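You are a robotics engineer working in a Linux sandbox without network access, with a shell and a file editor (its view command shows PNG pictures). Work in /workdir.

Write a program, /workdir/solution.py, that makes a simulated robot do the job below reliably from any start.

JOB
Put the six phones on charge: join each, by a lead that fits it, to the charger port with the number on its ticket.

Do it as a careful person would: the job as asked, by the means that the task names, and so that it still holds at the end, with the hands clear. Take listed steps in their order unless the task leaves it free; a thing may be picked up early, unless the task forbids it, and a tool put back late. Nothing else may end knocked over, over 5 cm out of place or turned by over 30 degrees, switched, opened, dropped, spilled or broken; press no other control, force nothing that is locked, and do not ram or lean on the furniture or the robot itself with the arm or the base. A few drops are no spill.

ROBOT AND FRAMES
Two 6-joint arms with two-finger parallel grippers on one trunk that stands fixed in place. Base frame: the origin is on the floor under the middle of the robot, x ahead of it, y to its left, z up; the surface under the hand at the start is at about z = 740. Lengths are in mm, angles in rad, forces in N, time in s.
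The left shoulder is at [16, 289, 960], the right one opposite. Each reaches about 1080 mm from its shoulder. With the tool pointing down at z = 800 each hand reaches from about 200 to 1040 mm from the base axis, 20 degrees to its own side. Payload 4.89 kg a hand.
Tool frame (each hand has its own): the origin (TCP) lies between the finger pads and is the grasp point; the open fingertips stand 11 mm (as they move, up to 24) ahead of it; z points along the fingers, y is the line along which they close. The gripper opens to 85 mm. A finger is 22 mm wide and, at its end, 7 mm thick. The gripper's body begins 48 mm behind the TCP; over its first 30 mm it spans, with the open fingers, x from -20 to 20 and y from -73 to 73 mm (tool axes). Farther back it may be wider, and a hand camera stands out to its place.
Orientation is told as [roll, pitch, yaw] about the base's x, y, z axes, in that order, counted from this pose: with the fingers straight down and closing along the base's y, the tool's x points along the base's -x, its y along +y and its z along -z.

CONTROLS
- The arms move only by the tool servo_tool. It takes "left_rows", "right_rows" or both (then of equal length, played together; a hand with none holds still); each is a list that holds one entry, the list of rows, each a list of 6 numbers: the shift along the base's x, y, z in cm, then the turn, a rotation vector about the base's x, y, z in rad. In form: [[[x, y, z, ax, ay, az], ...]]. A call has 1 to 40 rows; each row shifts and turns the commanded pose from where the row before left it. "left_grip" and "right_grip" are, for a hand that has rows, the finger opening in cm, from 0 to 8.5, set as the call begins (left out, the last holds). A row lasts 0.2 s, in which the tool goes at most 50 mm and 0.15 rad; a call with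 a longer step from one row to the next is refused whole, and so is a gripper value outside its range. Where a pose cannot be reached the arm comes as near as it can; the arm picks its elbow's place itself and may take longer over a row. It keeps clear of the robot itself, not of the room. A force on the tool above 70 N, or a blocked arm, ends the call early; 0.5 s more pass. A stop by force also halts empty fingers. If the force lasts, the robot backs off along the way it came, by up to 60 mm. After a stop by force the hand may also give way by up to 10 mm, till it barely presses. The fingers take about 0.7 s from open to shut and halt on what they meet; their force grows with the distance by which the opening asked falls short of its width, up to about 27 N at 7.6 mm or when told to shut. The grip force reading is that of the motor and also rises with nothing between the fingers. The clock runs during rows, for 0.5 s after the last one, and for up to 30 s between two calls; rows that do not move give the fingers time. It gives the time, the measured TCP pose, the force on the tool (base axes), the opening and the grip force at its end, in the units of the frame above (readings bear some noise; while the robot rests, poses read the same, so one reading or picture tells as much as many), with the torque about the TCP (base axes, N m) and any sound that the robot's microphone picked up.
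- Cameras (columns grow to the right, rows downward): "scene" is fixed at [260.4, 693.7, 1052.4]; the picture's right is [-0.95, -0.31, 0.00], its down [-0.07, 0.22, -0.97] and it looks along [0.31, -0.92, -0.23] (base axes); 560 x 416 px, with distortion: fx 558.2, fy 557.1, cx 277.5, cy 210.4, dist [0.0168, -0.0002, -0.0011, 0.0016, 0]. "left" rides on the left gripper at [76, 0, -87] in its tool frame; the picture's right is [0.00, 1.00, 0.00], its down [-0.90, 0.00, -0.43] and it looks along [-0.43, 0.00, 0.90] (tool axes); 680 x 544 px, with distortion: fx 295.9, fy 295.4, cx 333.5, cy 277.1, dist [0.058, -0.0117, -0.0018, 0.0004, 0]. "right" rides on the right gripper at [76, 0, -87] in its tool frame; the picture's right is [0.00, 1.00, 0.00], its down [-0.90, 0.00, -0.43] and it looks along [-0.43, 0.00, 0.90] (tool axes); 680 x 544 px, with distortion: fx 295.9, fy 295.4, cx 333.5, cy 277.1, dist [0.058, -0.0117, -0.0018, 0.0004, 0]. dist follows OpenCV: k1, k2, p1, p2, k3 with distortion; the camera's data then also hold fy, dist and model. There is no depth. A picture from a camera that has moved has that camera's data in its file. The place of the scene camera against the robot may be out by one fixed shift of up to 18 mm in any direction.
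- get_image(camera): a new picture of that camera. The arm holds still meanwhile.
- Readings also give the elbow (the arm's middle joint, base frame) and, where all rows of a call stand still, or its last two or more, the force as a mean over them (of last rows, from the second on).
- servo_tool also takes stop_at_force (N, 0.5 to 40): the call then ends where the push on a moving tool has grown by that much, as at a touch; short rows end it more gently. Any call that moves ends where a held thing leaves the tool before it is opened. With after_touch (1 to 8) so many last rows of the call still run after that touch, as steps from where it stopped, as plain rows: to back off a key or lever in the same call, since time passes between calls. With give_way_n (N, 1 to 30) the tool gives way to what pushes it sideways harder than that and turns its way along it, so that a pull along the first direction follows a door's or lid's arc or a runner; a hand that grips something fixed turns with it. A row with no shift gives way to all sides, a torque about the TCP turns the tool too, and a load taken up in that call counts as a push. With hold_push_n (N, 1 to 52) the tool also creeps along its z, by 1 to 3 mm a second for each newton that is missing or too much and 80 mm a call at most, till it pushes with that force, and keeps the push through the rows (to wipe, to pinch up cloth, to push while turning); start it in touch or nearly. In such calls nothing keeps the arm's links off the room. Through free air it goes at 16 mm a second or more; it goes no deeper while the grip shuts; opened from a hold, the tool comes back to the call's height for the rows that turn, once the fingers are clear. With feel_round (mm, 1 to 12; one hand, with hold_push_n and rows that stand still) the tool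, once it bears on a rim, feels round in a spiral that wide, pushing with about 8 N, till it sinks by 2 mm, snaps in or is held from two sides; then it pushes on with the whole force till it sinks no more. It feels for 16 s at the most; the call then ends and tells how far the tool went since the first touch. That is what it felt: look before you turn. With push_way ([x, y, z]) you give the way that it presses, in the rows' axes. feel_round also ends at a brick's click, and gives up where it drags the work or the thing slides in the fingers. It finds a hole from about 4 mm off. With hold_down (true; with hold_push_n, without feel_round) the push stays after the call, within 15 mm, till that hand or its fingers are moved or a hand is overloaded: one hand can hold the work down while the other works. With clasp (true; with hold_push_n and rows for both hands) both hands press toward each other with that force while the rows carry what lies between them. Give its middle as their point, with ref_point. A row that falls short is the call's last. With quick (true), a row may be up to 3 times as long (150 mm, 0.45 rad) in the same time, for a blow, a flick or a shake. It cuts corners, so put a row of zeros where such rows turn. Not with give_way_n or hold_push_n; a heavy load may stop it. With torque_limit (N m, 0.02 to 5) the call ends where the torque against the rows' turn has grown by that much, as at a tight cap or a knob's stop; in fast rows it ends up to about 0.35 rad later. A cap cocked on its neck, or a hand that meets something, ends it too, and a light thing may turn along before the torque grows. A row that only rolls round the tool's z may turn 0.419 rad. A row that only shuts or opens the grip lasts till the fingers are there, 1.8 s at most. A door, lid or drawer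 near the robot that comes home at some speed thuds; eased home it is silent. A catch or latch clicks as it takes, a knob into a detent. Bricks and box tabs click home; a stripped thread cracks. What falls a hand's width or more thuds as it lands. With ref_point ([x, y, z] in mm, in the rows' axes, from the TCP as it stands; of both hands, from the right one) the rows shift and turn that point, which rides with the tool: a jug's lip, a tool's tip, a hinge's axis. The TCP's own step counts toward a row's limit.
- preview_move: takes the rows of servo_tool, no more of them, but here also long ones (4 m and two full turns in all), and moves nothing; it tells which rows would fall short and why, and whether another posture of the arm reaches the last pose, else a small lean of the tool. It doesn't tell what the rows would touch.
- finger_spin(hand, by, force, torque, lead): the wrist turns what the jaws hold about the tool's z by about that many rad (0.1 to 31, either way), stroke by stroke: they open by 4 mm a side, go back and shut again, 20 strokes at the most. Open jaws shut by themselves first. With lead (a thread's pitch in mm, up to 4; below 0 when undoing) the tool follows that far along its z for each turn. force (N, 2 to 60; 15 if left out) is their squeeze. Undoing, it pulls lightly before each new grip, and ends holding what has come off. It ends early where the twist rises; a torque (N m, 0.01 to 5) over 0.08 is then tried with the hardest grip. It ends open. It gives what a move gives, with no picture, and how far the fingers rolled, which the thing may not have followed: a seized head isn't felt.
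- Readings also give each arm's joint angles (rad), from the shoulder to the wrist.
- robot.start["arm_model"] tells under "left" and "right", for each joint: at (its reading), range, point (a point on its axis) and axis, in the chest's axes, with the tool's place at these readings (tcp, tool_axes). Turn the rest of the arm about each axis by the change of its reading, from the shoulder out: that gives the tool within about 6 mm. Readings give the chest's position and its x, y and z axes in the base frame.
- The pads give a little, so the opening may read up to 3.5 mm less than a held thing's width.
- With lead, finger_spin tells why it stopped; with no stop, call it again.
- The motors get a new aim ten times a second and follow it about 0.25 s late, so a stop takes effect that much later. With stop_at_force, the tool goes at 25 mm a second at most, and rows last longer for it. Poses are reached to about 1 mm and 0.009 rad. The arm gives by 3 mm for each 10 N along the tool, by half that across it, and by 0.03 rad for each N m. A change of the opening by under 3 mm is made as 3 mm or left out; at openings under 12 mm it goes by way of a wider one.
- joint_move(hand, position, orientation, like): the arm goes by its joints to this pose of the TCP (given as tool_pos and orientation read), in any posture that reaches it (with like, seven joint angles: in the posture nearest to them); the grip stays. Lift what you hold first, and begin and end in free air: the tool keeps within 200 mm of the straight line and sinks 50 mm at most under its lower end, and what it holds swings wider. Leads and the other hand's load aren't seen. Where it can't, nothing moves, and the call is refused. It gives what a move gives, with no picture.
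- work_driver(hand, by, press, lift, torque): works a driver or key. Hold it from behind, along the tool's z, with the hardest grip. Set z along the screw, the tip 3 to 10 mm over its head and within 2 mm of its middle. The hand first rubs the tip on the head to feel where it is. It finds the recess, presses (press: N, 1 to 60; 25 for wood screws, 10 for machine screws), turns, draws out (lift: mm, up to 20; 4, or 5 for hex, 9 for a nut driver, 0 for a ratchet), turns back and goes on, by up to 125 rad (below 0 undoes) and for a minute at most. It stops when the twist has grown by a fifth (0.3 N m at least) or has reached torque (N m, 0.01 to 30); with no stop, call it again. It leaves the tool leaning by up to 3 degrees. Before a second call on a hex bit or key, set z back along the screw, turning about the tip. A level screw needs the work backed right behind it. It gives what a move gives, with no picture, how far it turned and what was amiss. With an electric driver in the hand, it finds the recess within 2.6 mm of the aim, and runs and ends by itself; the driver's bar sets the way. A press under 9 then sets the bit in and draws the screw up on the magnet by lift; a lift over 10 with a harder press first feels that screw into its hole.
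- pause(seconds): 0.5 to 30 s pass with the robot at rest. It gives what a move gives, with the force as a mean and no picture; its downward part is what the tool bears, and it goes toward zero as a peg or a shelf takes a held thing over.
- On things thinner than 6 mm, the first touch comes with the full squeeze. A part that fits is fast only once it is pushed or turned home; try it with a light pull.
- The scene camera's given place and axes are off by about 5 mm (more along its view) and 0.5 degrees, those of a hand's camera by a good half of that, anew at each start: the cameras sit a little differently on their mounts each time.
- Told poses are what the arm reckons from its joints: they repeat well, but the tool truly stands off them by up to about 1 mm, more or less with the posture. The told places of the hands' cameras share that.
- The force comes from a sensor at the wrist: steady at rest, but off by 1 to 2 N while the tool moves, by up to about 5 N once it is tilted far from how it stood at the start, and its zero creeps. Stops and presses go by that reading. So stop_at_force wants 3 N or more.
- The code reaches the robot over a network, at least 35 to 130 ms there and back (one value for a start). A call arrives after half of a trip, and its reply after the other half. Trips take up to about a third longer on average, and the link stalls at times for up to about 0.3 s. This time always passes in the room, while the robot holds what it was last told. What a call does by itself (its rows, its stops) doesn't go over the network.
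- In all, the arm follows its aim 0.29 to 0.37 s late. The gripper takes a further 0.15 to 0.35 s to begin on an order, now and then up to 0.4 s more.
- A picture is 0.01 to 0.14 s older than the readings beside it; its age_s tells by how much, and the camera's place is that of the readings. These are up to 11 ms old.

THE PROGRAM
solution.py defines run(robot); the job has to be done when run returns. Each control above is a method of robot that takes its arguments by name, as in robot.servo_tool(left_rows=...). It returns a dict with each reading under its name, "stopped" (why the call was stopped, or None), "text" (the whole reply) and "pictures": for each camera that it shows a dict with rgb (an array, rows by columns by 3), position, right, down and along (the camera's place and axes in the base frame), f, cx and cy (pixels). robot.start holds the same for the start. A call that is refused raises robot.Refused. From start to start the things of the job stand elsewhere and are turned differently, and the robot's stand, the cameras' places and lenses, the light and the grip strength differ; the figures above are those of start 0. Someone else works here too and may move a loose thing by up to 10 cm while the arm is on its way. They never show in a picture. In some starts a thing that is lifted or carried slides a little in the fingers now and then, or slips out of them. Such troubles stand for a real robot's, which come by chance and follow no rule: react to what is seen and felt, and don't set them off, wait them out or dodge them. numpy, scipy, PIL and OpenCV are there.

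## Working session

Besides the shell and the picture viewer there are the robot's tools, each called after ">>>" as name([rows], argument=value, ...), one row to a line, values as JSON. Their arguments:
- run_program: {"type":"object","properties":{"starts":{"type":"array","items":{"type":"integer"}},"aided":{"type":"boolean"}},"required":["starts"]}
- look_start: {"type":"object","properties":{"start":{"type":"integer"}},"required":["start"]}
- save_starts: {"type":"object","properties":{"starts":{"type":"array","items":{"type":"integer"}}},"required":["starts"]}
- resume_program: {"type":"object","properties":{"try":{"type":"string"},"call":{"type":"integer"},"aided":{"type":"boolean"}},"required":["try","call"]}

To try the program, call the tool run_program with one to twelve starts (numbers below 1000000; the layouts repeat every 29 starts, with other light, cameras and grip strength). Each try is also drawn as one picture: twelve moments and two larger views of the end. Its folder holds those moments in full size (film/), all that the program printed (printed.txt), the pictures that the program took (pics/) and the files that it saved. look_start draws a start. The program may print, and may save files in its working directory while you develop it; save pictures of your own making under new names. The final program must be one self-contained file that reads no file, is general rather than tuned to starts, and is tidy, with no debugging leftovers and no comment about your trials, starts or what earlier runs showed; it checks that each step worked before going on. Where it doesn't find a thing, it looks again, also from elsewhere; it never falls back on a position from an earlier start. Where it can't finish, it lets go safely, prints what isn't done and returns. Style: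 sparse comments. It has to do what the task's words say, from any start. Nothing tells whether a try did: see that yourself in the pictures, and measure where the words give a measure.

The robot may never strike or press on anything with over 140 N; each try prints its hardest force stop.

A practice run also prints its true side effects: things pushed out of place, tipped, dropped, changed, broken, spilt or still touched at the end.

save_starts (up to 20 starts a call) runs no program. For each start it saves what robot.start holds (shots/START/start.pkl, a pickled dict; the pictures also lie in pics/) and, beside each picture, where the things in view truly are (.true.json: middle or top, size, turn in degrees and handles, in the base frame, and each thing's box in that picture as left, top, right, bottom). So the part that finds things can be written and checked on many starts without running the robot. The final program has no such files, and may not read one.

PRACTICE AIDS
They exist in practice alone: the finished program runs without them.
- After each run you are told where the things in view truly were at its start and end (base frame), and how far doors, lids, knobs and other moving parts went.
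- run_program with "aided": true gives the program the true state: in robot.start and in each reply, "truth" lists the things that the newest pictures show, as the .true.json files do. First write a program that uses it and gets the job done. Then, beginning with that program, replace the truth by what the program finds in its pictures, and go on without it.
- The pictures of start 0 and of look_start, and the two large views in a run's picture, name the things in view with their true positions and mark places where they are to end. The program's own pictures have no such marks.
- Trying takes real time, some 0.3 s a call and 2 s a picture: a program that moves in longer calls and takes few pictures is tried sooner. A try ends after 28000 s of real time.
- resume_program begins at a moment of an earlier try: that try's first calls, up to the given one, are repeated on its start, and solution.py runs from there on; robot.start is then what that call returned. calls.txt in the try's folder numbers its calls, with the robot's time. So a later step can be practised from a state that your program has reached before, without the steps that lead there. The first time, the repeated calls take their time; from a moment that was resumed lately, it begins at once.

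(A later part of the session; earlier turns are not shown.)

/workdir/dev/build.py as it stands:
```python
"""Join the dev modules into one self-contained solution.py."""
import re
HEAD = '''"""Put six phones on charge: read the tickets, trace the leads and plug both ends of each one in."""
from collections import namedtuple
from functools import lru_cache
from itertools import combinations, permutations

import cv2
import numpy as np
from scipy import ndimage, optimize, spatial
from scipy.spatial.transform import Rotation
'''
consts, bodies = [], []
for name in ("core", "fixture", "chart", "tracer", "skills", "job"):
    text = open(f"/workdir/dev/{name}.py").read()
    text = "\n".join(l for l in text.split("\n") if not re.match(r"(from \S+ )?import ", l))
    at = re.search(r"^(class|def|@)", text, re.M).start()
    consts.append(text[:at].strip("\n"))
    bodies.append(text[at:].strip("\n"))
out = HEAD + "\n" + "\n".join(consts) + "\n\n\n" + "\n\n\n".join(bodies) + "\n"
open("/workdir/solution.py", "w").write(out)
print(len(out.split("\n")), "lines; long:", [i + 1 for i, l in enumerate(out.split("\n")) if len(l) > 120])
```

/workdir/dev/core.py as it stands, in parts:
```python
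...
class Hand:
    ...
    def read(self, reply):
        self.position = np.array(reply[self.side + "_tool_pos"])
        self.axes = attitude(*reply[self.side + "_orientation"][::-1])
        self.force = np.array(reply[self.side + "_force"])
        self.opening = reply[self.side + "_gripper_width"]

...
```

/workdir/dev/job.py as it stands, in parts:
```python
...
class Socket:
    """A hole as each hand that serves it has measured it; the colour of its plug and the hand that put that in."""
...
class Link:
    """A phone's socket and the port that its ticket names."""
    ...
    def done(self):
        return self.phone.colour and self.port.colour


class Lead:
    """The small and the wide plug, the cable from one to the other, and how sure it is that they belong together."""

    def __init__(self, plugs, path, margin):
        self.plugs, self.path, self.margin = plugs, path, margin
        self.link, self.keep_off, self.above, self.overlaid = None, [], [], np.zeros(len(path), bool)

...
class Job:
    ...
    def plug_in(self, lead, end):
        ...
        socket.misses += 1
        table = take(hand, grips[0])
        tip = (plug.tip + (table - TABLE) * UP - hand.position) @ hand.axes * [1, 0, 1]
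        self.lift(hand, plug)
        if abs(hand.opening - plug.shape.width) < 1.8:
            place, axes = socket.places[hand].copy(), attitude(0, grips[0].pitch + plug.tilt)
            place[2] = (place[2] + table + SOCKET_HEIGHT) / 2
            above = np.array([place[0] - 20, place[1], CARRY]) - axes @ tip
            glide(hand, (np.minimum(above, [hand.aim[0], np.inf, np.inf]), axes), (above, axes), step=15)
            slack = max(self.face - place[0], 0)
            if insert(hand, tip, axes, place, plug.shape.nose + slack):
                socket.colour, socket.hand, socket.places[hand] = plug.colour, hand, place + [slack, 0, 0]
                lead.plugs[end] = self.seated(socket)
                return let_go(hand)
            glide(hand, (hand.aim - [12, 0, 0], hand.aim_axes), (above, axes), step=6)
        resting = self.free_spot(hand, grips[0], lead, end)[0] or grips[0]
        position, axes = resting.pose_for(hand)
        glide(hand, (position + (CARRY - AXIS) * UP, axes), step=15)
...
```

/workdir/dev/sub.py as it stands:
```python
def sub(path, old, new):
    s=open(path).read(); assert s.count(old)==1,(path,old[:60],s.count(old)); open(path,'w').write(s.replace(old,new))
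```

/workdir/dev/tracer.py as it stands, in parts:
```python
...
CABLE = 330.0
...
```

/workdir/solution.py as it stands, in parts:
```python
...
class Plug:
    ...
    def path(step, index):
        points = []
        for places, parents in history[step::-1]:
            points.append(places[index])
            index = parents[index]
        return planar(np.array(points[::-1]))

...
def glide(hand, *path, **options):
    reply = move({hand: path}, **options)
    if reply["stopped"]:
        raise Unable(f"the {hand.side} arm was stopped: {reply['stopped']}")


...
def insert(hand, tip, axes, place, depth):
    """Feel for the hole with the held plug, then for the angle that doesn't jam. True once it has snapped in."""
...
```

View /workdir/out/m1.png

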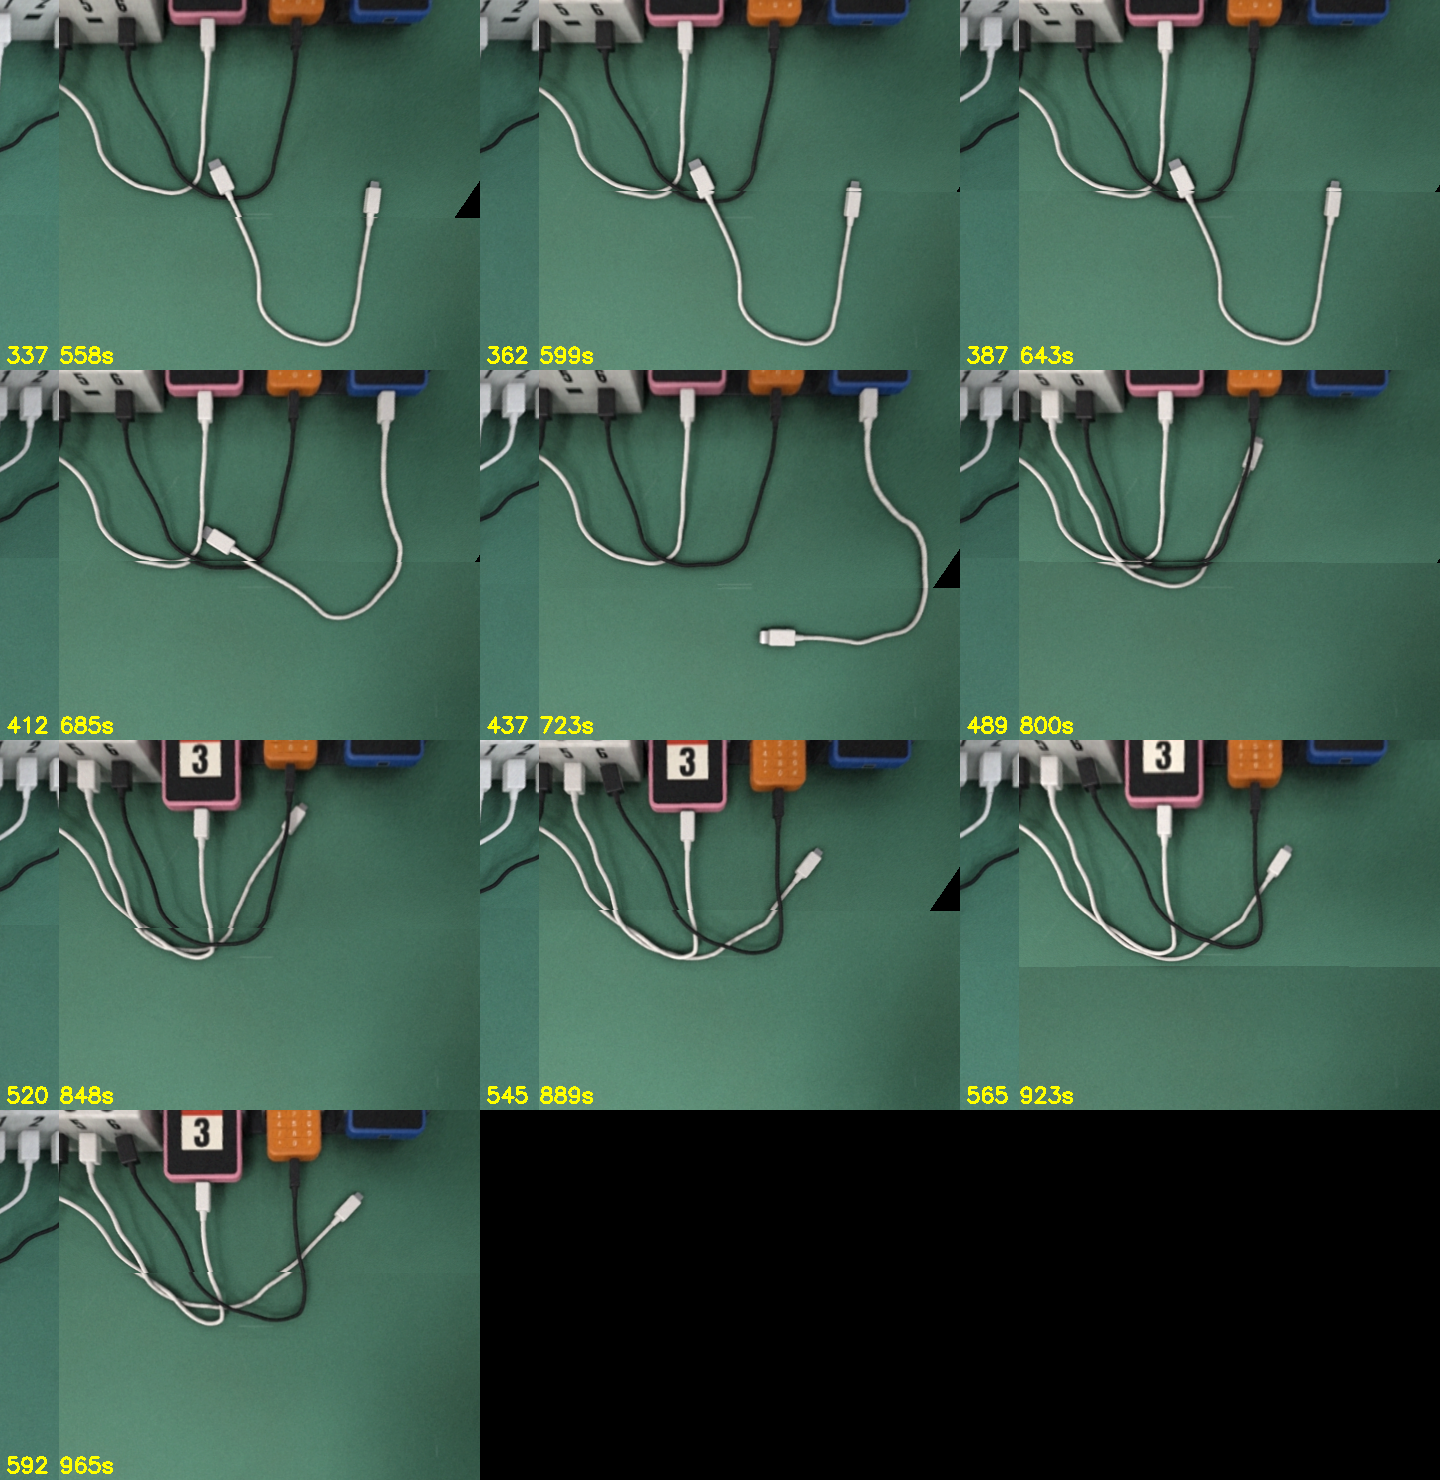

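View /workdir/out/m3.png

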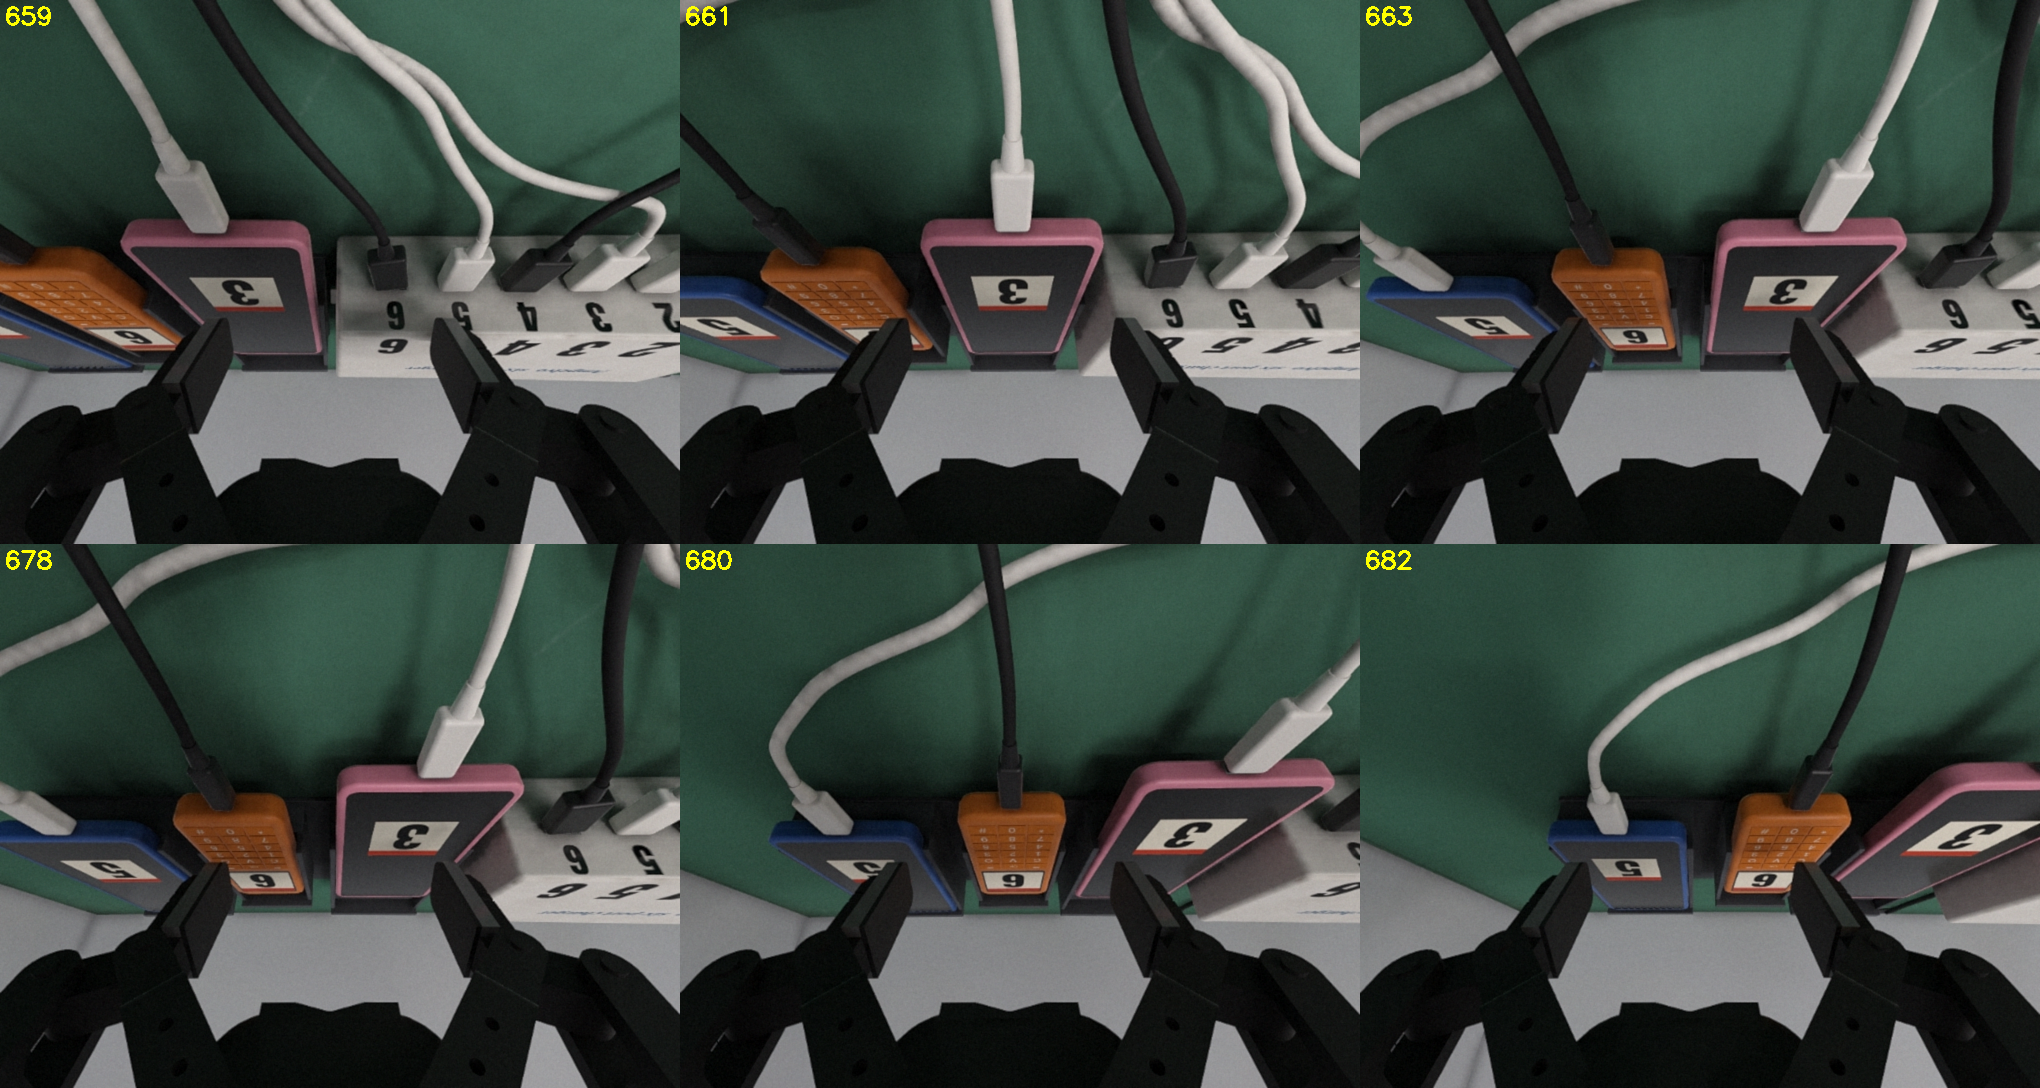

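```bash
cd /workdir/dev; grep -n "^CABLE\|^BODY\|^RELIEF\|^AXIS\|^STRIDE\|^SHAPES" -A0 *.py | grep -v solution_ | grep -v _v | grep -v _036 | head; ls -d ../runs/*/notes.txt | sed 's/_start.*//' | uniq -c; grep -n "plug_in <-" -A8 ../runs/025_start13/notes.txt | sed -n 1,24p | cut -c1-200
```

```text
chart.py:7:SHAPES = {"wide": Shape(16, 9, 9, 12.3, 4.5), "flat": Shape(12, 8, 7, 8.4, 2.6), "round": Shape(9, 9, 14, 3.4, 1)}
--
chart.py:9:BODY, RELIEF = 25.0, 10.0
chart.py:10:AXIS = TABLE + 4.5
--
--
--
--
--
--
     12 ../runs/017
     12 ../runs/019
     12 ../runs/020
      9 ../runs/021
      6 ../runs/022
     12 ../runs/023
      1 ../runs/025
      1 ../runs/026
      1 ../runs/028
      1 ../runs/029
      1 ../runs/030
      1 ../runs/031
     12 ../runs/032
     12 ../runs/034
     12 ../runs/035
     12 ../runs/036
6:236 plug_in <-  lead3(<w.flat 784.0,-264.4 0d s1.00 IN><w.wide 681.9,-81.1 35d s0.47> m40) 1
7-242 close <w.wide 681.9,-81.1 35d s0.00> TRUE wide  [691.0, -82.0, 750.0] 14d t0
8-245    . l [676.2 -85.9 775.8] F [-0.6 -0.6 -0.4] w 24.6 left joints allow a turn about the tool's z of: [4.189, -1.92] | stopped in row 11 (left hand): the force on the tool changed by as much as w
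9-245 take UNABLE something is in the way of the fingers
10-245 shift UNABLE something is in the way of the fingers
11-245 plug_in UNABLE something is in the way of the fingers
12-253 survey 8 plugs cpu 9 order 3:m40 4:m40 2:m40 5:m40
13-253       link3 lead3(<w.flat 783.9,-264.2 0d s1.00 IN><w.wide 682.2,-80.6 38d s0.43> m40)
14-253       link4 lead4(<b.round 748.7,128.0 0d s0.79><b.wide 748.7,76.1 -1d s0.75> m40)
--
17:253 plug_in <-  lead3(<w.flat 783.9,-264.2 0d s1.00 IN><w.wide 682.2,-80.6 38d s0.43> m40) 1
18-259 close <w.wide 691.5,-81.0 20d up6.9 t8 s0.26> TRUE wide  [692.0, -82.0, 749.0] 16d t-2
19-261 centre grip([ 628.8 -122.2] 52d w5 p0.00 l0.0) -> grip([ 629.2 -122.5] 58d w5 p0.00 l0.0)
20-265    . l [ 629.8 -122.2  764.4] F [0.  0.1 0.8] w 12.9 left joints allow a turn about the tool's z of: [4.538, -1.396] | stopped in row 10 (left hand): the force on the tool changed by as much as
21-267 take left grip([ 629.2 -122.5] 58d w5 p0.00 l0.0) -> table 740.6 width 3.1
22-272 lay grip([ 628.8 -170.2] 43d w5 p0.00 l0.0)
23-272 shift -> <w.wide 697.2,-139.2 11d s1.00>
24-278 survey 7 plugs cpu 15 order 3:m0 4:m40 2:m0 5:m0
25-278       link3 lead3(<w.flat 786.6,-266.9 0d s1.00 IN><w.wide 725.1,199.5 -24d s0.87> m0)
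--
91:399 plug_in <-  lead3(<w.flat 785.6,-260.9 0d s1.00 IN><w.wide 607.3,-350.1 14d s0.87> m2) 1
92-405 close <w.wide 607.7,-350.2 14d s0.81> TRUE round [768.0, -350.0, 772.0] 0d t0
93-408    . r [ 600.1 -351.8  766.1] F [ 1.4 -0.8 -0.9] w 24.2 right joints allow a turn about the tool's z of: [3.491, -2.618] | stopped in row 9 (right hand): the force on the tool changed by as muc
94-410 take right grip([ 607.7 -350.2] 14d w16 p-0.35 l0.0) -> table 739.97 width 16.0
```

```bash
cd /workdir/dev; grep -n "CABLE" chart.py tracer.py | head -5; python - <<'E'
import re,glob,numpy as np
from job import *
print(CABLE)
rows=[]
for f in sorted(glob.glob('/workdir/runs/03[2-6]_*/notes.txt')):
    L=open(f).read().split('\n')
    txt='\n'.join(L)
    for i,l in enumerate(L):
        m=re.search(r'plug_in <-  lead(\d)\(<(.*?)><(.*?)> m\S+\) (\d)',l)
        if not m: continue
        end=int(m[4]); other=m[3-end]
        if ' IN' not in other: continue
        blk=[]
        for k in L[i+1:]:
            if 'survey' in k or 'plug_in <-' in k or ' press ' in k: break
            blk.append(k)
        b='\n'.join(blk)
        c=re.search(r'close <\S+ (\S+),(\S+) (\S+)d',b)
        if not c or 'insert ->' not in b: continue
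        o=re.search(r'\S+ (\S+),(\S+) ',other)
        # socket y = y of first pushing call
        ys=re.findall(r'\. [lr] \[\s*(\S+)\s+(\S+)\s+(\S+?)\s*\]',b.split('take ')[-1])
        if not ys: continue
        sy=float(ys[-1][1]); sx=float(ys[-1][0])
        dy={1:73,2:270,3:163,4:245,5:270,6:155}[int(m[1])]
        dx=sx-float(c[1])
        rows.append((np.hypot(dx,dy),dx,dy,float(c[3]),'pop' in b,f.split('/')[-2],l.split()[0]))
rows.sort(reverse=True)
print(len(rows))
for r in rows[:25]: print(np.round(r[:4]),*r[4:])
print('pops'); [print(np.round(r[:4]),*r[4:]) for r in rows if r[4]]
print(np.percentile([r[0] for r in rows if r[2]>200],[10,50,75,90,97]))
E
```

```text
tracer.py:3:CABLE = 330.0
tracer.py:20:    for step in range(1, int((CABLE + 45) / STRIDE)):
tracer.py:31:        for index, goal in enumerate(goals if step * STRIDE > CABLE - 70 else ()):
tracer.py:34:            excess = (step * STRIDE + miss.real - CABLE - hanging) / (6 + hanging)
tracer.py:46:    endings = [arrival[1:] for arrival in arrivals] + [(int((CABLE + RELIEF + BODY) / STRIDE) - 1, 0)]
330.0
239
[338. 233. 245. -63.] False 035_start358 624
[325. 213. 245. -88.] False 036_start407 317
[323. 211. 245.  60.] False 036_start429 394
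[316. 164. 270.  67.] False 035_start402 460
[308. 149. 270.  58.] False 032_start164 569
[308. 186. 245. -92.] False 034_start257 140
[307. 185. 245. -54.] False 035_start376 290
[306. 144. 270.  72.] False 036_start429 469
[306. 183. 245. -84.] False 036_start416 243
[305. 182. 245. -55.] False 035_start373 413
[305. 182. 245. -57.] False 036_start426 397
[305. 141. 270. -69.] False 032_start154 483
[304. 180. 245. -88.] False 036_start424 409
[304. 180. 245. -88.] False 034_start170 141
[304. 139. 270. -70.] False 035_start357 394
[303. 178. 245. -84.] False 034_start83 140
[302. 177. 245. -87.] False 032_start162 270
[301. 176. 245.  88.] False 032_start170 440
[301. 175. 245. -77.] False 035_start359 409
[299. 172. 245.   2.] False 034_start315 227
[299. 128. 270.  66.] False 032_start170 544
[298. 127. 270. -62.] False 036_start414 361
[298. 170. 245. -88.] False 035_start365 358
[298. 126. 270.  62.] False 035_start354 491
[298. 125. 270. -61.] False 032_start153 322
pops
[248.25698923 278.1768527  294.15290495 304.34923348 311.4911527 ]
```

```bash
cd /workdir/dev; cp job.py job_044.py; python - <<'E'
from sub import sub
sub('job.py','''            glide(hand, (np.minimum(above, [hand.aim[0], np.inf, np.inf]), axes), (above, axes), step=15)
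''','''            run_up = np.clip(above[0] - hand.aim[0], 0, lead.link.leash)
            glide(hand, (above - [run_up, 0, 0], axes), (above, axes), step=15)
''')
sub('job.py','''        return self.phone.colour and self.port.colour

''','''        return self.phone.colour and self.port.colour

    @property
    def leash(self):
        """The longest run-up to a socket that leaves the cable slack if its other end is plugged in."""
        depth = np.sqrt(max((0.92 * CABLE) ** 2 - (self.phone.y - self.port.y) ** 2, 0))
        return max(depth - 30, 0) if self.begun else np.inf

''')
E
python build.py; cd ..; diff dev/solution_044.py solution.py; python - <<'E'
import sys; sys.path.insert(0,'/workdir')
import solution as S, numpy as np
for dy in (73,155,245,270,320):
    l=S.Link(1,S.Socket(0.,('round',)),S.Socket(np.float64(dy),('wide',))); a=l.leash; l.port.colour='black'
    above=np.array([700.,0,800])
    print(dy,a,round(l.leash),[above-[np.clip(above[0]-x,0,l.leash),0,0] for x in (500,650,720)], above-[np.clip(200.,0,a),0,0])
E
cp solution.py dev/solution_045.py
```

```text
1351 lines; long: []
711a712,717
>     @property
>     def leash(self):
>         """The longest run-up to a socket that leaves the cable slack if its other end is plugged in."""
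>         depth = np.sqrt(max((0.92 * CABLE) ** 2 - (self.phone.y - self.port.y) ** 2, 0))
>         return max(depth - 30, 0) if self.begun else np.inf
> 
1240c1246,1247
<             glide(hand, (np.minimum(above, [hand.aim[0], np.inf, np.inf]), axes), (above, axes), step=15)
---
>             run_up = np.clip(above[0] - hand.aim[0], 0, lead.link.leash)
>             glide(hand, (above - [run_up, 0, 0], axes), (above, axes), step=15)
73 inf 265 [array([500.,   0., 800.]), array([650.,   0., 800.]), array([700.,   0., 800.])] [500.   0. 800.]
155 inf 231 [array([500.,   0., 800.]), array([650.,   0., 800.]), array([700.,   0., 800.])] [500.   0. 800.]
245 inf 149 [array([550.70147798,   0.        , 800.        ]), array([650.,   0., 800.]), array([700.,   0., 800.])] [500.   0. 800.]
270 inf 109 [array([591.17291331,   0.        , 800.        ]), array([650.,   0., 800.]), array([700.,   0., 800.])] [500.   0. 800.]
320 inf 0 [array([700.,   0., 800.]), array([700.,   0., 800.]), array([700.,   0., 800.])] [500.   0. 800.]
```

>>> run_program(starts=[2089,2146,2147,2148,2149,2150,2153,2154,2155,2156,2157,2159])

```text
start 2089: the program ran to its end; ended at 967 s after 547 calls; force stops 0; side effects: none; picture: runs/045_start2089/film.png
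truly, at the start (base frame, mm): white charging lead middle [613.0, 202.0, 742.0]; wide plug middle [713.0, 229.0, 744.0], turned -60.0 degrees; small flat plug middle [686.0, 274.0, 744.0], turned -60.0 degrees; black charging lead middle [545.0, 79.0, 742.0]; wide plug middle [642.0, 44.0, 744.0], turned -96.0 degrees; round pin plug middle [650.0, 95.0, 744.0], turned -96.0 degrees; white charging lead middle [574.0, -74.0, 742.0]; wide plug middle [677.0, -68.0, 744.0], turned -72.0 degrees; small flat plug middle [660.0, -19.0, 744.0], turned -72.0 degrees; white charging lead middle [643.0, -101.0, 744.0]; wide plug middle [745.0, -67.0, 744.0], turned -107.0 degrees; small flat plug middle [729.0, -117.0, 744.0], turned -107.0 degrees; black charging lead middle [620.0, -322.0, 742.0]; wide plug middle [702.0, -260.0, 744.0], turned -67.0 degrees; round pin plug middle [724.0, -307.0, 744.0], turned -67.0 degrees; white charging lead middle [515.0, -362.0, 743.0]
truly, at the end (base frame, mm): white charging lead middle [694.0, 110.0, 765.0]; wide plug middle [765.0, -25.0, 772.0], turned -91.0 degrees; small flat plug middle [764.0, 244.0, 772.0], turned -90.0 degrees; black charging lead middle [686.0, 38.0, 762.0]; wide plug middle [765.0, -85.0, 772.0], turned -92.0 degrees; round pin plug middle [768.0, 159.0, 772.0], turned -89.0 degrees; white charging lead middle [667.0, 43.0, 755.0]; wide plug middle [765.0, 5.0, 771.0], turned -90.0 degrees; small flat plug middle [764.0, 78.0, 772.0], turned -90.0 degrees; white charging lead middle [677.0, -152.0, 756.0]; wide plug middle [765.0, -55.0, 771.0], turned -90.0 degrees; small flat plug middle [764.0, -218.0, 772.0], turned -90.0 degrees; black charging lead middle [665.0, -225.0, 755.0]; wide plug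 middle [765.0, -145.0, 772.0], turned -88.0 degrees; round pin plug middle [754.0, -300.0, 772.0], turned -90.0 degrees; white charging lead middle [696.0, -251.0, 765.0]

start 2146: the program ran to its end; ended at 790 s after 469 calls; force stops 0; side effects: none; picture: runs/045_start2146/film.png
truly, at the start (base frame, mm): white charging lead middle [518.0, 189.0, 742.0]; wide plug middle [620.0, 177.0, 744.0], turned -82.0 degrees; small flat plug middle [612.0, 228.0, 744.0], turned -82.0 degrees; black charging lead middle [567.0, 97.0, 742.0]; wide plug middle [666.0, 69.0, 744.0], turned -92.0 degrees; round pin plug middle [670.0, 121.0, 744.0], turned -92.0 degrees; white charging lead middle [507.0, -86.0, 742.0]; wide plug middle [605.0, -63.0, 744.0], turned -62.0 degrees; small flat plug middle [582.0, -14.0, 744.0], turned -60.0 degrees; white charging lead middle [482.0, -106.0, 744.0]; wide plug middle [590.0, -120.0, 745.0], turned -107.0 degrees; small flat plug middle [556.0, -161.0, 744.0], turned -106.0 degrees; black charging lead middle [530.0, -173.0, 744.0]; wide plug middle [628.0, -191.0, 744.0], turned -112.0 degrees; round pin plug middle [611.0, -240.0, 744.0], turned -112.0 degrees; white charging lead middle [541.0, -376.0, 742.0]
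truly, at the end (base frame, mm): white charging lead middle [595.0, 61.0, 765.0]; wide plug middle [665.0, -75.0, 771.0], turned -91.0 degrees; small flat plug middle [664.0, 195.0, 772.0], turned -90.0 degrees; black charging lead middle [586.0, -12.0, 762.0]; wide plug middle [665.0, -134.0, 772.0], turned -92.0 degrees; round pin plug middle [668.0, 110.0, 772.0], turned -90.0 degrees; white charging lead middle [567.0, -6.0, 755.0]; wide plug middle [665.0, -45.0, 771.0], turned -90.0 degrees; small flat plug middle [664.0, 28.0, 772.0], turned -90.0 degrees; white charging lead middle [572.0, -185.0, 755.0]; wide plug middle [665.0, -105.0, 771.0], turned -90.0 degrees; small flat plug middle [664.0, -267.0, 772.0], turned -90.0 degrees; black charging lead middle [573.0, -269.0, 754.0]; wide plug middle [665.0, -195.0, 771.0], turned -89.0 degrees; round pin plug middle [668.0, -350.0, 772.0], turned -90.0 degrees; white charging lead middle [596.0, -300.0, 765.0]

start 2147: the program ran to its end; ended at 935 s after 541 calls; force stops 0; side effects: none; picture: runs/045_start2147/film.png
truly, at the start (base frame, mm): white charging lead middle [613.0, 202.0, 742.0]; wide plug middle [713.0, 229.0, 744.0], turned -60.0 degrees; small flat plug middle [686.0, 274.0, 744.0], turned -60.0 degrees; black charging lead middle [545.0, 79.0, 742.0]; wide plug middle [642.0, 44.0, 744.0], turned -96.0 degrees; round pin plug middle [650.0, 95.0, 744.0], turned -96.0 degrees; white charging lead middle [574.0, -74.0, 742.0]; wide plug middle [677.0, -68.0, 744.0], turned -72.0 degrees; small flat plug middle [660.0, -19.0, 744.0], turned -72.0 degrees; white charging lead middle [643.0, -101.0, 744.0]; wide plug middle [745.0, -67.0, 744.0], turned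 -107.0 degrees; small flat plug middle [729.0, -117.0, 744.0], turned -107.0 degrees; black charging lead middle [620.0, -322.0, 742.0]; wide plug middle [702.0, -260.0, 744.0], turned -67.0 degrees; round pin plug middle [724.0, -307.0, 744.0], turned -67.0 degrees; white charging lead middle [515.0, -362.0, 743.0]
truly, at the end (base frame, mm): white charging lead middle [694.0, 111.0, 766.0]; wide plug middle [765.0, -24.0, 772.0], turned -93.0 degrees; small flat plug middle [764.0, 245.0, 772.0], turned -90.0 degrees; black charging lead middle [687.0, 38.0, 762.0]; wide plug middle [765.0, -85.0, 772.0], turned -92.0 degrees; round pin plug middle [768.0, 160.0, 772.0], turned -90.0 degrees; white charging lead middle [667.0, 43.0, 755.0]; wide plug middle [765.0, 5.0, 772.0], turned -90.0 degrees; small flat plug middle [764.0, 78.0, 772.0], turned -90.0 degrees; white charging lead middle [677.0, -152.0, 756.0]; wide plug middle [765.0, -55.0, 772.0], turned -90.0 degrees; small flat plug middle [764.0, -218.0, 772.0], turned -90.0 degrees; black charging lead middle [673.0, -234.0, 755.0]; wide plug middle [765.0, -145.0, 772.0], turned -88.0 degrees; round pin plug middle [768.0, -300.0, 772.0], turned -90.0 degrees; white charging lead middle [696.0, -250.0, 764.0]

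start 2148: the program ran to its end; ended at 855 s after 508 calls; force stops 0; side effects: none; picture: runs/045_start2148/film.png
truly, at the start (base frame, mm): white charging lead middle [542.0, 242.0, 742.0]; wide plug middle [610.0, 164.0, 744.0], turned -124.0 degrees; small flat plug middle [638.0, 208.0, 744.0], turned -124.0 degrees; black charging lead middle [668.0, 53.0, 742.0]; wide plug middle [770.0, 42.0, 744.0], turned -82.0 degrees; round pin plug middle [765.0, 94.0, 744.0], turned -82.0 degrees; white charging lead middle [603.0, -109.0, 742.0]; wide plug middle [706.0, -103.0, 744.0], turned -72.0 degrees; small flat plug middle [689.0, -54.0, 744.0], turned -72.0 degrees; white charging lead middle [572.0, -193.0, 742.0]; wide plug middle [671.0, -164.0, 744.0], turned -89.0 degrees; small flat plug middle [670.0, -216.0, 744.0], turned -89.0 degrees; black charging lead middle [647.0, -245.0, 742.0]; wide plug middle [750.0, -221.0, 744.0], turned -119.0 degrees; round pin plug middle [727.0, -267.0, 744.0], turned -119.0 degrees; white charging lead middle [620.0, -465.0, 742.0]
truly, at the end (base frame, mm): white charging lead middle [694.0, 62.0, 766.0]; wide plug middle [765.0, -74.0, 772.0], turned -93.0 degrees; small flat plug middle [764.0, 195.0, 772.0], turned -90.0 degrees; black charging lead middle [686.0, -9.0, 762.0]; wide plug middle [765.0, -134.0, 772.0], turned -92.0 degrees; round pin plug middle [768.0, 110.0, 772.0], turned -90.0 degrees; white charging lead middle [667.0, -10.0, 755.0]; wide plug middle [765.0, -45.0, 772.0], turned -90.0 degrees; small flat plug middle [764.0, 28.0, 772.0], turned -90.0 degrees; white charging lead middle [673.0, -184.0, 754.0]; wide plug middle [765.0, -104.0, 771.0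], turned -90.0 degrees; small flat plug middle [764.0, -268.0, 772.0], turned -90.0 degrees; black charging lead middle [679.0, -292.0, 756.0]; wide plug middle [765.0, -195.0, 772.0], turned -88.0 degrees; round pin plug middle [768.0, -350.0, 772.0], turned -90.0 degrees; white charging lead middle [697.0, -300.0, 763.0]

start 2149: the program ran to its end; ended at 1107 s after 619 calls; force stops 0; side effects: none; picture: runs/045_start2149/film.png
truly, at the start (base frame, mm): white charging lead middle [693.0, 150.0, 742.0]; wide plug middle [793.0, 125.0, 744.0], turned -89.0 degrees; small flat plug middle [791.0, 177.0, 744.0], turned -89.0 degrees; black charging lead middle [688.0, 3.0, 742.0]; wide plug middle [780.0, -41.0, 744.0], turned -101.0 degrees; round pin plug middle [793.0, 9.0, 744.0], turned -101.0 degrees; white charging lead middle [619.0, -107.0, 742.0]; wide plug middle [721.0, -96.0, 744.0], turned -70.0 degrees; small flat plug middle [702.0, -48.0, 744.0], turned -70.0 degrees; white charging lead middle [703.0, -168.0, 742.0]; wide plug middle [802.0, -143.0, 744.0], turned -91.0 degrees; small flat plug middle [800.0, -195.0, 744.0], turned -91.0 degrees; black charging lead middle [607.0, -315.0, 742.0]; wide plug middle [686.0, -250.0, 744.0], turned -65.0 degrees; round pin plug middle [710.0, -296.0, 744.0], turned -65.0 degrees; white charging lead middle [724.0, -359.0, 742.0]
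truly, at the end (base frame, mm): white charging lead middle [745.0, 61.0, 763.0]; wide plug middle [815.0, -74.0, 772.0], turned -92.0 degrees; small flat plug middle [814.0, 195.0, 772.0], turned -90.0 degrees; black charging lead middle [737.0, -9.0, 762.0]; wide plug middle [815.0, -134.0, 771.0], turned -92.0 degrees; round pin plug middle [818.0, 110.0, 772.0], turned -90.0 degrees; white charging lead middle [717.0, -11.0, 755.0]; wide plug middle [815.0, -45.0, 772.0], turned -90.0 degrees; small flat plug middle [814.0, 29.0, 772.0], turned -90.0 degrees; white charging lead middle [722.0, -185.0, 755.0]; wide plug middle [815.0, -105.0, 771.0], turned -90.0 degrees; small flat plug middle [814.0, -267.0, 772.0], turned -90.0 degrees; black charging lead middle [721.0, -275.0, 755.0]; wide plug middle [815.0, -195.0, 771.0], turned -88.0 degrees; round pin plug middle [818.0, -350.0, 772.0], turned -90.0 degrees; white charging lead middle [746.0, -300.0, 765.0]

start 2150: the program ran to its end; ended at 894 s after 529 calls; force stops 0; side effects: none; picture: runs/045_start2150/film.png
truly, at the start (base frame, mm): white charging lead middle [565.0, 253.0, 742.0]; wide plug middle [660.0, 213.0, 744.0], turned -98.0 degrees; small flat plug middle [666.0, 265.0, 744.0], turned -98.0 degrees; black charging lead middle [540.0, 78.0, 742.0]; wide plug middle [643.0, 74.0, 744.0], turned -78.0 degrees; round pin plug middle [635.0, 125.0, 744.0], turned -78.0 degrees; white charging lead middle [613.0, 26.0, 744.0]; wide plug middle [701.0, -3.0, 744.0], turned -110.0 degrees; small flat plug middle [718.0, 47.0, 744.0], turned -110.0 degrees; white charging lead middle [631.0, -44.0, 742.0]; wide plug middle [732.0, -56.0, 744.0], turned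 -112.0 degrees; small flat plug middle [712.0, -104.0, 744.0], turned -112.0 degrees; black charging lead middle [553.0, -162.0, 742.0]; wide plug middle [654.0, -143.0, 744.0], turned -94.0 degrees; round pin plug middle [652.0, -195.0, 744.0], turned -94.0 degrees; white charging lead middle [646.0, -416.0, 742.0]
truly, at the end (base frame, mm): white charging lead middle [694.0, 111.0, 765.0]; wide plug middle [765.0, -24.0, 771.0], turned -92.0 degrees; small flat plug middle [764.0, 244.0, 772.0], turned -90.0 degrees; black charging lead middle [686.0, 38.0, 762.0]; wide plug middle [765.0, -85.0, 772.0], turned -91.0 degrees; round pin plug middle [768.0, 160.0, 772.0], turned -90.0 degrees; white charging lead middle [672.0, 17.0, 756.0]; wide plug middle [765.0, 5.0, 771.0], turned -90.0 degrees; small flat plug middle [764.0, 77.0, 772.0], turned -90.0 degrees; white charging lead middle [673.0, -131.0, 755.0]; wide plug middle [765.0, -55.0, 771.0], turned -90.0 degrees; small flat plug middle [764.0, -218.0, 772.0], turned -90.0 degrees; black charging lead middle [672.0, -221.0, 755.0]; wide plug middle [765.0, -145.0, 772.0], turned -90.0 degrees; round pin plug middle [768.0, -300.0, 772.0], turned -90.0 degrees; white charging lead middle [696.0, -250.0, 765.0]

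start 2153: the program ran to its end; ended at 815 s after 496 calls; force stops 0; side effects: none; picture: runs/045_start2153/film.png
truly, at the start (base frame, mm): white charging lead middle [496.0, 308.0, 742.0]; wide plug middle [581.0, 250.0, 744.0], turned -110.0 degrees; small flat plug middle [597.0, 300.0, 744.0], turned -110.0 degrees; black charging lead middle [571.0, 113.0, 742.0]; wide plug middle [667.0, 149.0, 744.0], turned -55.0 degrees; round pin plug middle [639.0, 193.0, 744.0], turned -55.0 degrees; white charging lead middle [496.0, -23.0, 742.0]; wide plug middle [593.0, -57.0, 744.0], turned -95.0 degrees; small flat plug middle [596.0, -5.0, 744.0], turned -95.0 degrees; white charging lead middle [515.0, -143.0, 742.0]; wide plug middle [611.0, -108.0, 744.0], turned -85.0 degrees; small flat plug middle [614.0, -160.0, 744.0], turned -85.0 degrees; black charging lead middle [567.0, -261.0, 742.0]; wide plug middle [667.0, -240.0, 744.0], turned -93.0 degrees; round pin plug middle [667.0, -292.0, 744.0], turned -93.0 degrees; white charging lead middle [551.0, -350.0, 742.0]
truly, at the end (base frame, mm): white charging lead middle [594.0, 111.0, 766.0]; wide plug middle [665.0, -25.0, 771.0], turned -92.0 degrees; small flat plug middle [664.0, 245.0, 772.0], turned -90.0 degrees; black charging lead middle [585.0, 38.0, 762.0]; wide plug middle [665.0, -84.0, 771.0], turned -93.0 degrees; round pin plug middle [668.0, 160.0, 772.0], turned -90.0 degrees; white charging lead middle [567.0, 44.0, 755.0]; wide plug middle [665.0, 5.0, 771.0], turned -90.0 degrees; small flat plug middle [664.0, 78.0, 772.0], turned -90.0 degrees; white charging lead middle [573.0, -136.0, 755.0]; wide plug middle [665.0, -55.0, 772.0], turned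 -90.0 degrees; small flat plug middle [664.0, -218.0, 772.0], turned -90.0 degrees; black charging lead middle [571.0, -224.0, 755.0]; wide plug middle [665.0, -146.0, 772.0], turned -88.0 degrees; round pin plug middle [668.0, -300.0, 772.0], turned -90.0 degrees; white charging lead middle [596.0, -250.0, 765.0]

start 2154: the program ran to its end; ended at 866 s after 504 calls; force stops 0; side effects: none; picture: runs/045_start2154/film.png
truly, at the start (base frame, mm): white charging lead middle [515.0, 226.0, 742.0]; wide plug middle [614.0, 196.0, 744.0], turned -93.0 degrees; small flat plug middle [615.0, 248.0, 744.0], turned -93.0 degrees; black charging lead middle [581.0, 142.0, 742.0]; wide plug middle [678.0, 107.0, 744.0], turned -95.0 degrees; round pin plug middle [685.0, 158.0, 744.0], turned -95.0 degrees; white charging lead middle [592.0, -12.0, 743.0]; wide plug middle [695.0, -6.0, 745.0], turned -72.0 degrees; small flat plug middle [678.0, 43.0, 744.0], turned -72.0 degrees; white charging lead middle [603.0, -89.0, 744.0]; wide plug middle [705.0, -88.0, 744.0], turned -105.0 degrees; small flat plug middle [691.0, -138.0, 744.0], turned -105.0 degrees; black charging lead middle [600.0, -198.0, 742.0]; wide plug middle [701.0, -182.0, 744.0], turned -96.0 degrees; round pin plug middle [698.0, -234.0, 744.0], turned -96.0 degrees; white charging lead middle [578.0, -389.0, 742.0]
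truly, at the end (base frame, mm): white charging lead middle [694.0, 112.0, 765.0]; wide plug middle [765.0, -24.0, 772.0], turned -93.0 degrees; small flat plug middle [764.0, 245.0, 772.0], turned -90.0 degrees; black charging lead middle [686.0, 38.0, 761.0]; wide plug middle [765.0, -84.0, 771.0], turned -92.0 degrees; round pin plug middle [768.0, 160.0, 772.0], turned -90.0 degrees; white charging lead middle [667.0, 38.0, 755.0]; wide plug middle [765.0, 5.0, 771.0], turned -90.0 degrees; small flat plug middle [764.0, 78.0, 772.0], turned -90.0 degrees; white charging lead middle [672.0, -135.0, 755.0]; wide plug middle [765.0, -55.0, 771.0], turned -90.0 degrees; small flat plug middle [764.0, -218.0, 772.0], turned -90.0 degrees; black charging lead middle [671.0, -222.0, 754.0]; wide plug middle [765.0, -146.0, 772.0], turned -88.0 degrees; round pin plug middle [768.0, -300.0, 772.0], turned -90.0 degrees; white charging lead middle [696.0, -250.0, 765.0]

start 2155: the program ran to its end; ended at 828 s after 488 calls; force stops 0; side effects: none; picture: runs/045_start2155/film.png
truly, at the start (base frame, mm): white charging lead middle [431.0, 287.0, 742.0]; wide plug middle [501.0, 212.0, 744.0], turned -122.0 degrees; small flat plug middle [528.0, 256.0, 744.0], turned -122.0 degrees; black charging lead middle [547.0, 165.0, 742.0]; wide plug middle [633.0, 133.0, 744.0], turned -113.0 degrees; round pin plug middle [656.0, 180.0, 744.0], turned -113.0 degrees; white charging lead middle [486.0, -47.0, 742.0]; wide plug middle [589.0, -45.0, 744.0], turned -74.0 degrees; small flat plug middle [574.0, 5.0, 744.0], turned -74.0 degrees; white charging lead middle [475.0, -158.0, 743.0]; wide plug middle [574.0, -114.0, 744.0], turned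 -79.0 degrees; small flat plug middle [566.0, -151.0, 745.0], turned -69.0 degrees; black charging lead middle [472.0, -187.0, 743.0]; wide plug middle [573.0, -220.0, 744.0], turned -120.0 degrees; round pin plug middle [539.0, -260.0, 744.0], turned -121.0 degrees; white charging lead middle [485.0, -393.0, 742.0]
truly, at the end (base frame, mm): white charging lead middle [595.0, 112.0, 765.0]; wide plug middle [665.0, -25.0, 771.0], turned -90.0 degrees; small flat plug middle [664.0, 245.0, 772.0], turned -90.0 degrees; black charging lead middle [587.0, 35.0, 761.0]; wide plug middle [665.0, -84.0, 771.0], turned -92.0 degrees; round pin plug middle [668.0, 160.0, 772.0], turned -90.0 degrees; white charging lead middle [567.0, 44.0, 754.0]; wide plug middle [665.0, 5.0, 771.0], turned -90.0 degrees; small flat plug middle [664.0, 79.0, 772.0], turned -90.0 degrees; white charging lead middle [573.0, -130.0, 755.0]; wide plug middle [665.0, -55.0, 771.0], turned -90.0 degrees; small flat plug middle [664.0, -218.0, 772.0], turned -90.0 degrees; black charging lead middle [572.0, -222.0, 754.0]; wide plug middle [665.0, -145.0, 772.0], turned -88.0 degrees; round pin plug middle [668.0, -300.0, 772.0], turned -90.0 degrees; white charging lead middle [596.0, -250.0, 764.0]

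start 2156: the program ran to its end; ended at 806 s after 436 calls; force stops 0; side effects: none; picture: runs/045_start2156/film.png
truly, at the start (base frame, mm): white charging lead middle [475.0, 251.0, 742.0]; wide plug middle [571.0, 214.0, 744.0], turned -97.0 degrees; small flat plug middle [576.0, 265.0, 744.0], turned -97.0 degrees; black charging lead middle [540.0, 64.0, 742.0]; wide plug middle [643.0, 62.0, 744.0], turned -76.0 degrees; round pin plug middle [634.0, 113.0, 744.0], turned -76.0 degrees; white charging lead middle [540.0, -43.0, 747.0]; wide plug middle [643.0, -38.0, 745.0], turned -70.0 degrees; small flat plug middle [625.0, 11.0, 744.0], turned -70.0 degrees; white charging lead middle [470.0, -56.0, 742.0]; wide plug middle [571.0, -70.0, 744.0], turned -113.0 degrees; small flat plug middle [550.0, -118.0, 744.0], turned -112.0 degrees; black charging lead middle [556.0, -152.0, 742.0]; wide plug middle [646.0, -100.0, 744.0], turned -111.0 degrees; round pin plug middle [630.0, -149.0, 744.0], turned -111.0 degrees; white charging lead middle [444.0, -373.0, 742.0]
truly, at the end (base frame, mm): white charging lead middle [594.0, 111.0, 767.0]; wide plug middle [665.0, -24.0, 772.0], turned -93.0 degrees; small flat plug middle [664.0, 245.0, 772.0], turned -90.0 degrees; black charging lead middle [586.0, 41.0, 764.0]; wide plug middle [665.0, -84.0, 772.0], turned -92.0 degrees; round pin plug middle [668.0, 160.0, 772.0], turned -90.0 degrees; white charging lead middle [567.0, 44.0, 757.0]; wide plug middle [665.0, 5.0, 771.0], turned -90.0 degrees; small flat plug middle [664.0, 78.0, 772.0], turned -90.0 degrees; white charging lead middle [572.0, -136.0, 754.0]; wide plug middle [665.0, -56.0, 771.0], turned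 -88.0 degrees; small flat plug middle [664.0, -218.0, 772.0], turned -90.0 degrees; black charging lead middle [580.0, -245.0, 757.0]; wide plug middle [665.0, -145.0, 772.0], turned -88.0 degrees; round pin plug middle [668.0, -300.0, 772.0], turned -90.0 degrees; white charging lead middle [597.0, -251.0, 764.0]

start 2157: the program ran to its end; ended at 967 s after 559 calls; force stops 0; side effects: none; picture: runs/045_start2157/film.png
truly, at the start (base frame, mm): white charging lead middle [612.0, 201.0, 742.0]; wide plug middle [692.0, 136.0, 744.0], turned -114.0 degrees; small flat plug middle [712.0, 184.0, 744.0], turned -114.0 degrees; black charging lead middle [594.0, 62.0, 742.0]; wide plug middle [690.0, 24.0, 744.0], turned -97.0 degrees; round pin plug middle [699.0, 76.0, 744.0], turned -97.0 degrees; white charging lead middle [517.0, -41.0, 742.0]; wide plug middle [610.0, -84.0, 744.0], turned -100.0 degrees; small flat plug middle [618.0, -33.0, 744.0], turned -100.0 degrees; white charging lead middle [574.0, -132.0, 744.0]; wide plug middle [677.0, -101.0, 744.0], turned -87.0 degrees; small flat plug middle [668.0, -156.0, 744.0], turned -86.0 degrees; black charging lead middle [598.0, -204.0, 744.0]; wide plug middle [696.0, -187.0, 745.0], turned -95.0 degrees; round pin plug middle [699.0, -240.0, 744.0], turned -97.0 degrees; white charging lead middle [539.0, -396.0, 742.0]
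truly, at the end (base frame, mm): white charging lead middle [645.0, 61.0, 766.0]; wide plug middle [715.0, -75.0, 771.0], turned -91.0 degrees; small flat plug middle [714.0, 195.0, 772.0], turned -90.0 degrees; black charging lead middle [636.0, -11.0, 762.0]; wide plug middle [715.0, -134.0, 772.0], turned -92.0 degrees; round pin plug middle [718.0, 110.0, 772.0], turned -90.0 degrees; white charging lead middle [617.0, -9.0, 755.0]; wide plug middle [715.0, -45.0, 771.0], turned -90.0 degrees; small flat plug middle [714.0, 29.0, 772.0], turned -90.0 degrees; white charging lead middle [623.0, -183.0, 755.0]; wide plug middle [715.0, -105.0, 772.0], turned -90.0 degrees; small flat plug middle [714.0, -268.0, 772.0], turned -90.0 degrees; black charging lead middle [621.0, -271.0, 755.0]; wide plug middle [715.0, -195.0, 771.0], turned -88.0 degrees; round pin plug middle [718.0, -350.0, 772.0], turned -90.0 degrees; white charging lead middle [646.0, -300.0, 765.0]

start 2159: the program ran to its end; ended at 812 s after 486 calls; force stops 0; side effects: none; picture: runs/045_start2159/film.png
truly, at the start (base frame, mm): white charging lead middle [646.0, 264.0, 742.0]; wide plug middle [726.0, 199.0, 744.0], turned -115.0 degrees; small flat plug middle [746.0, 247.0, 744.0], turned -115.0 degrees; black charging lead middle [649.0, 102.0, 742.0]; wide plug middle [749.0, 77.0, 744.0], turned -90.0 degrees; round pin plug middle [751.0, 129.0, 744.0], turned -90.0 degrees; white charging lead middle [594.0, -63.0, 743.0]; wide plug middle [697.0, -58.0, 744.0], turned -72.0 degrees; small flat plug middle [681.0, -9.0, 744.0], turned -72.0 degrees; white charging lead middle [563.0, -131.0, 743.0]; wide plug middle [663.0, -110.0, 745.0],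 turned -93.0 degrees; small flat plug middle [660.0, -162.0, 744.0], turned -93.0 degrees; black charging lead middle [601.0, -318.0, 742.0]; wide plug middle [681.0, -254.0, 744.0], turned -66.0 degrees; round pin plug middle [705.0, -301.0, 744.0], turned -66.0 degrees; white charging lead middle [560.0, -415.0, 742.0]
truly, at the end (base frame, mm): white charging lead middle [695.0, 61.0, 765.0]; wide plug middle [765.0, -75.0, 771.0], turned -91.0 degrees; small flat plug middle [764.0, 196.0, 772.0], turned -90.0 degrees; black charging lead middle [685.0, -12.0, 762.0]; wide plug middle [765.0, -134.0, 772.0], turned -93.0 degrees; round pin plug middle [768.0, 110.0, 772.0], turned -90.0 degrees; white charging lead middle [667.0, -8.0, 755.0]; wide plug middle [765.0, -45.0, 772.0], turned -90.0 degrees; small flat plug middle [764.0, 28.0, 772.0], turned -90.0 degrees; white charging lead middle [673.0, -183.0, 755.0]; wide plug middle [765.0, -105.0, 772.0], turned -90.0 degrees; small flat plug middle [764.0, -267.0, 772.0], turned -90.0 degrees; black charging lead middle [672.0, -273.0, 755.0]; wide plug middle [765.0, -195.0, 772.0], turned -88.0 degrees; round pin plug middle [768.0, -350.0, 772.0], turned -90.0 degrees; white charging lead middle [696.0, -300.0, 765.0]
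```

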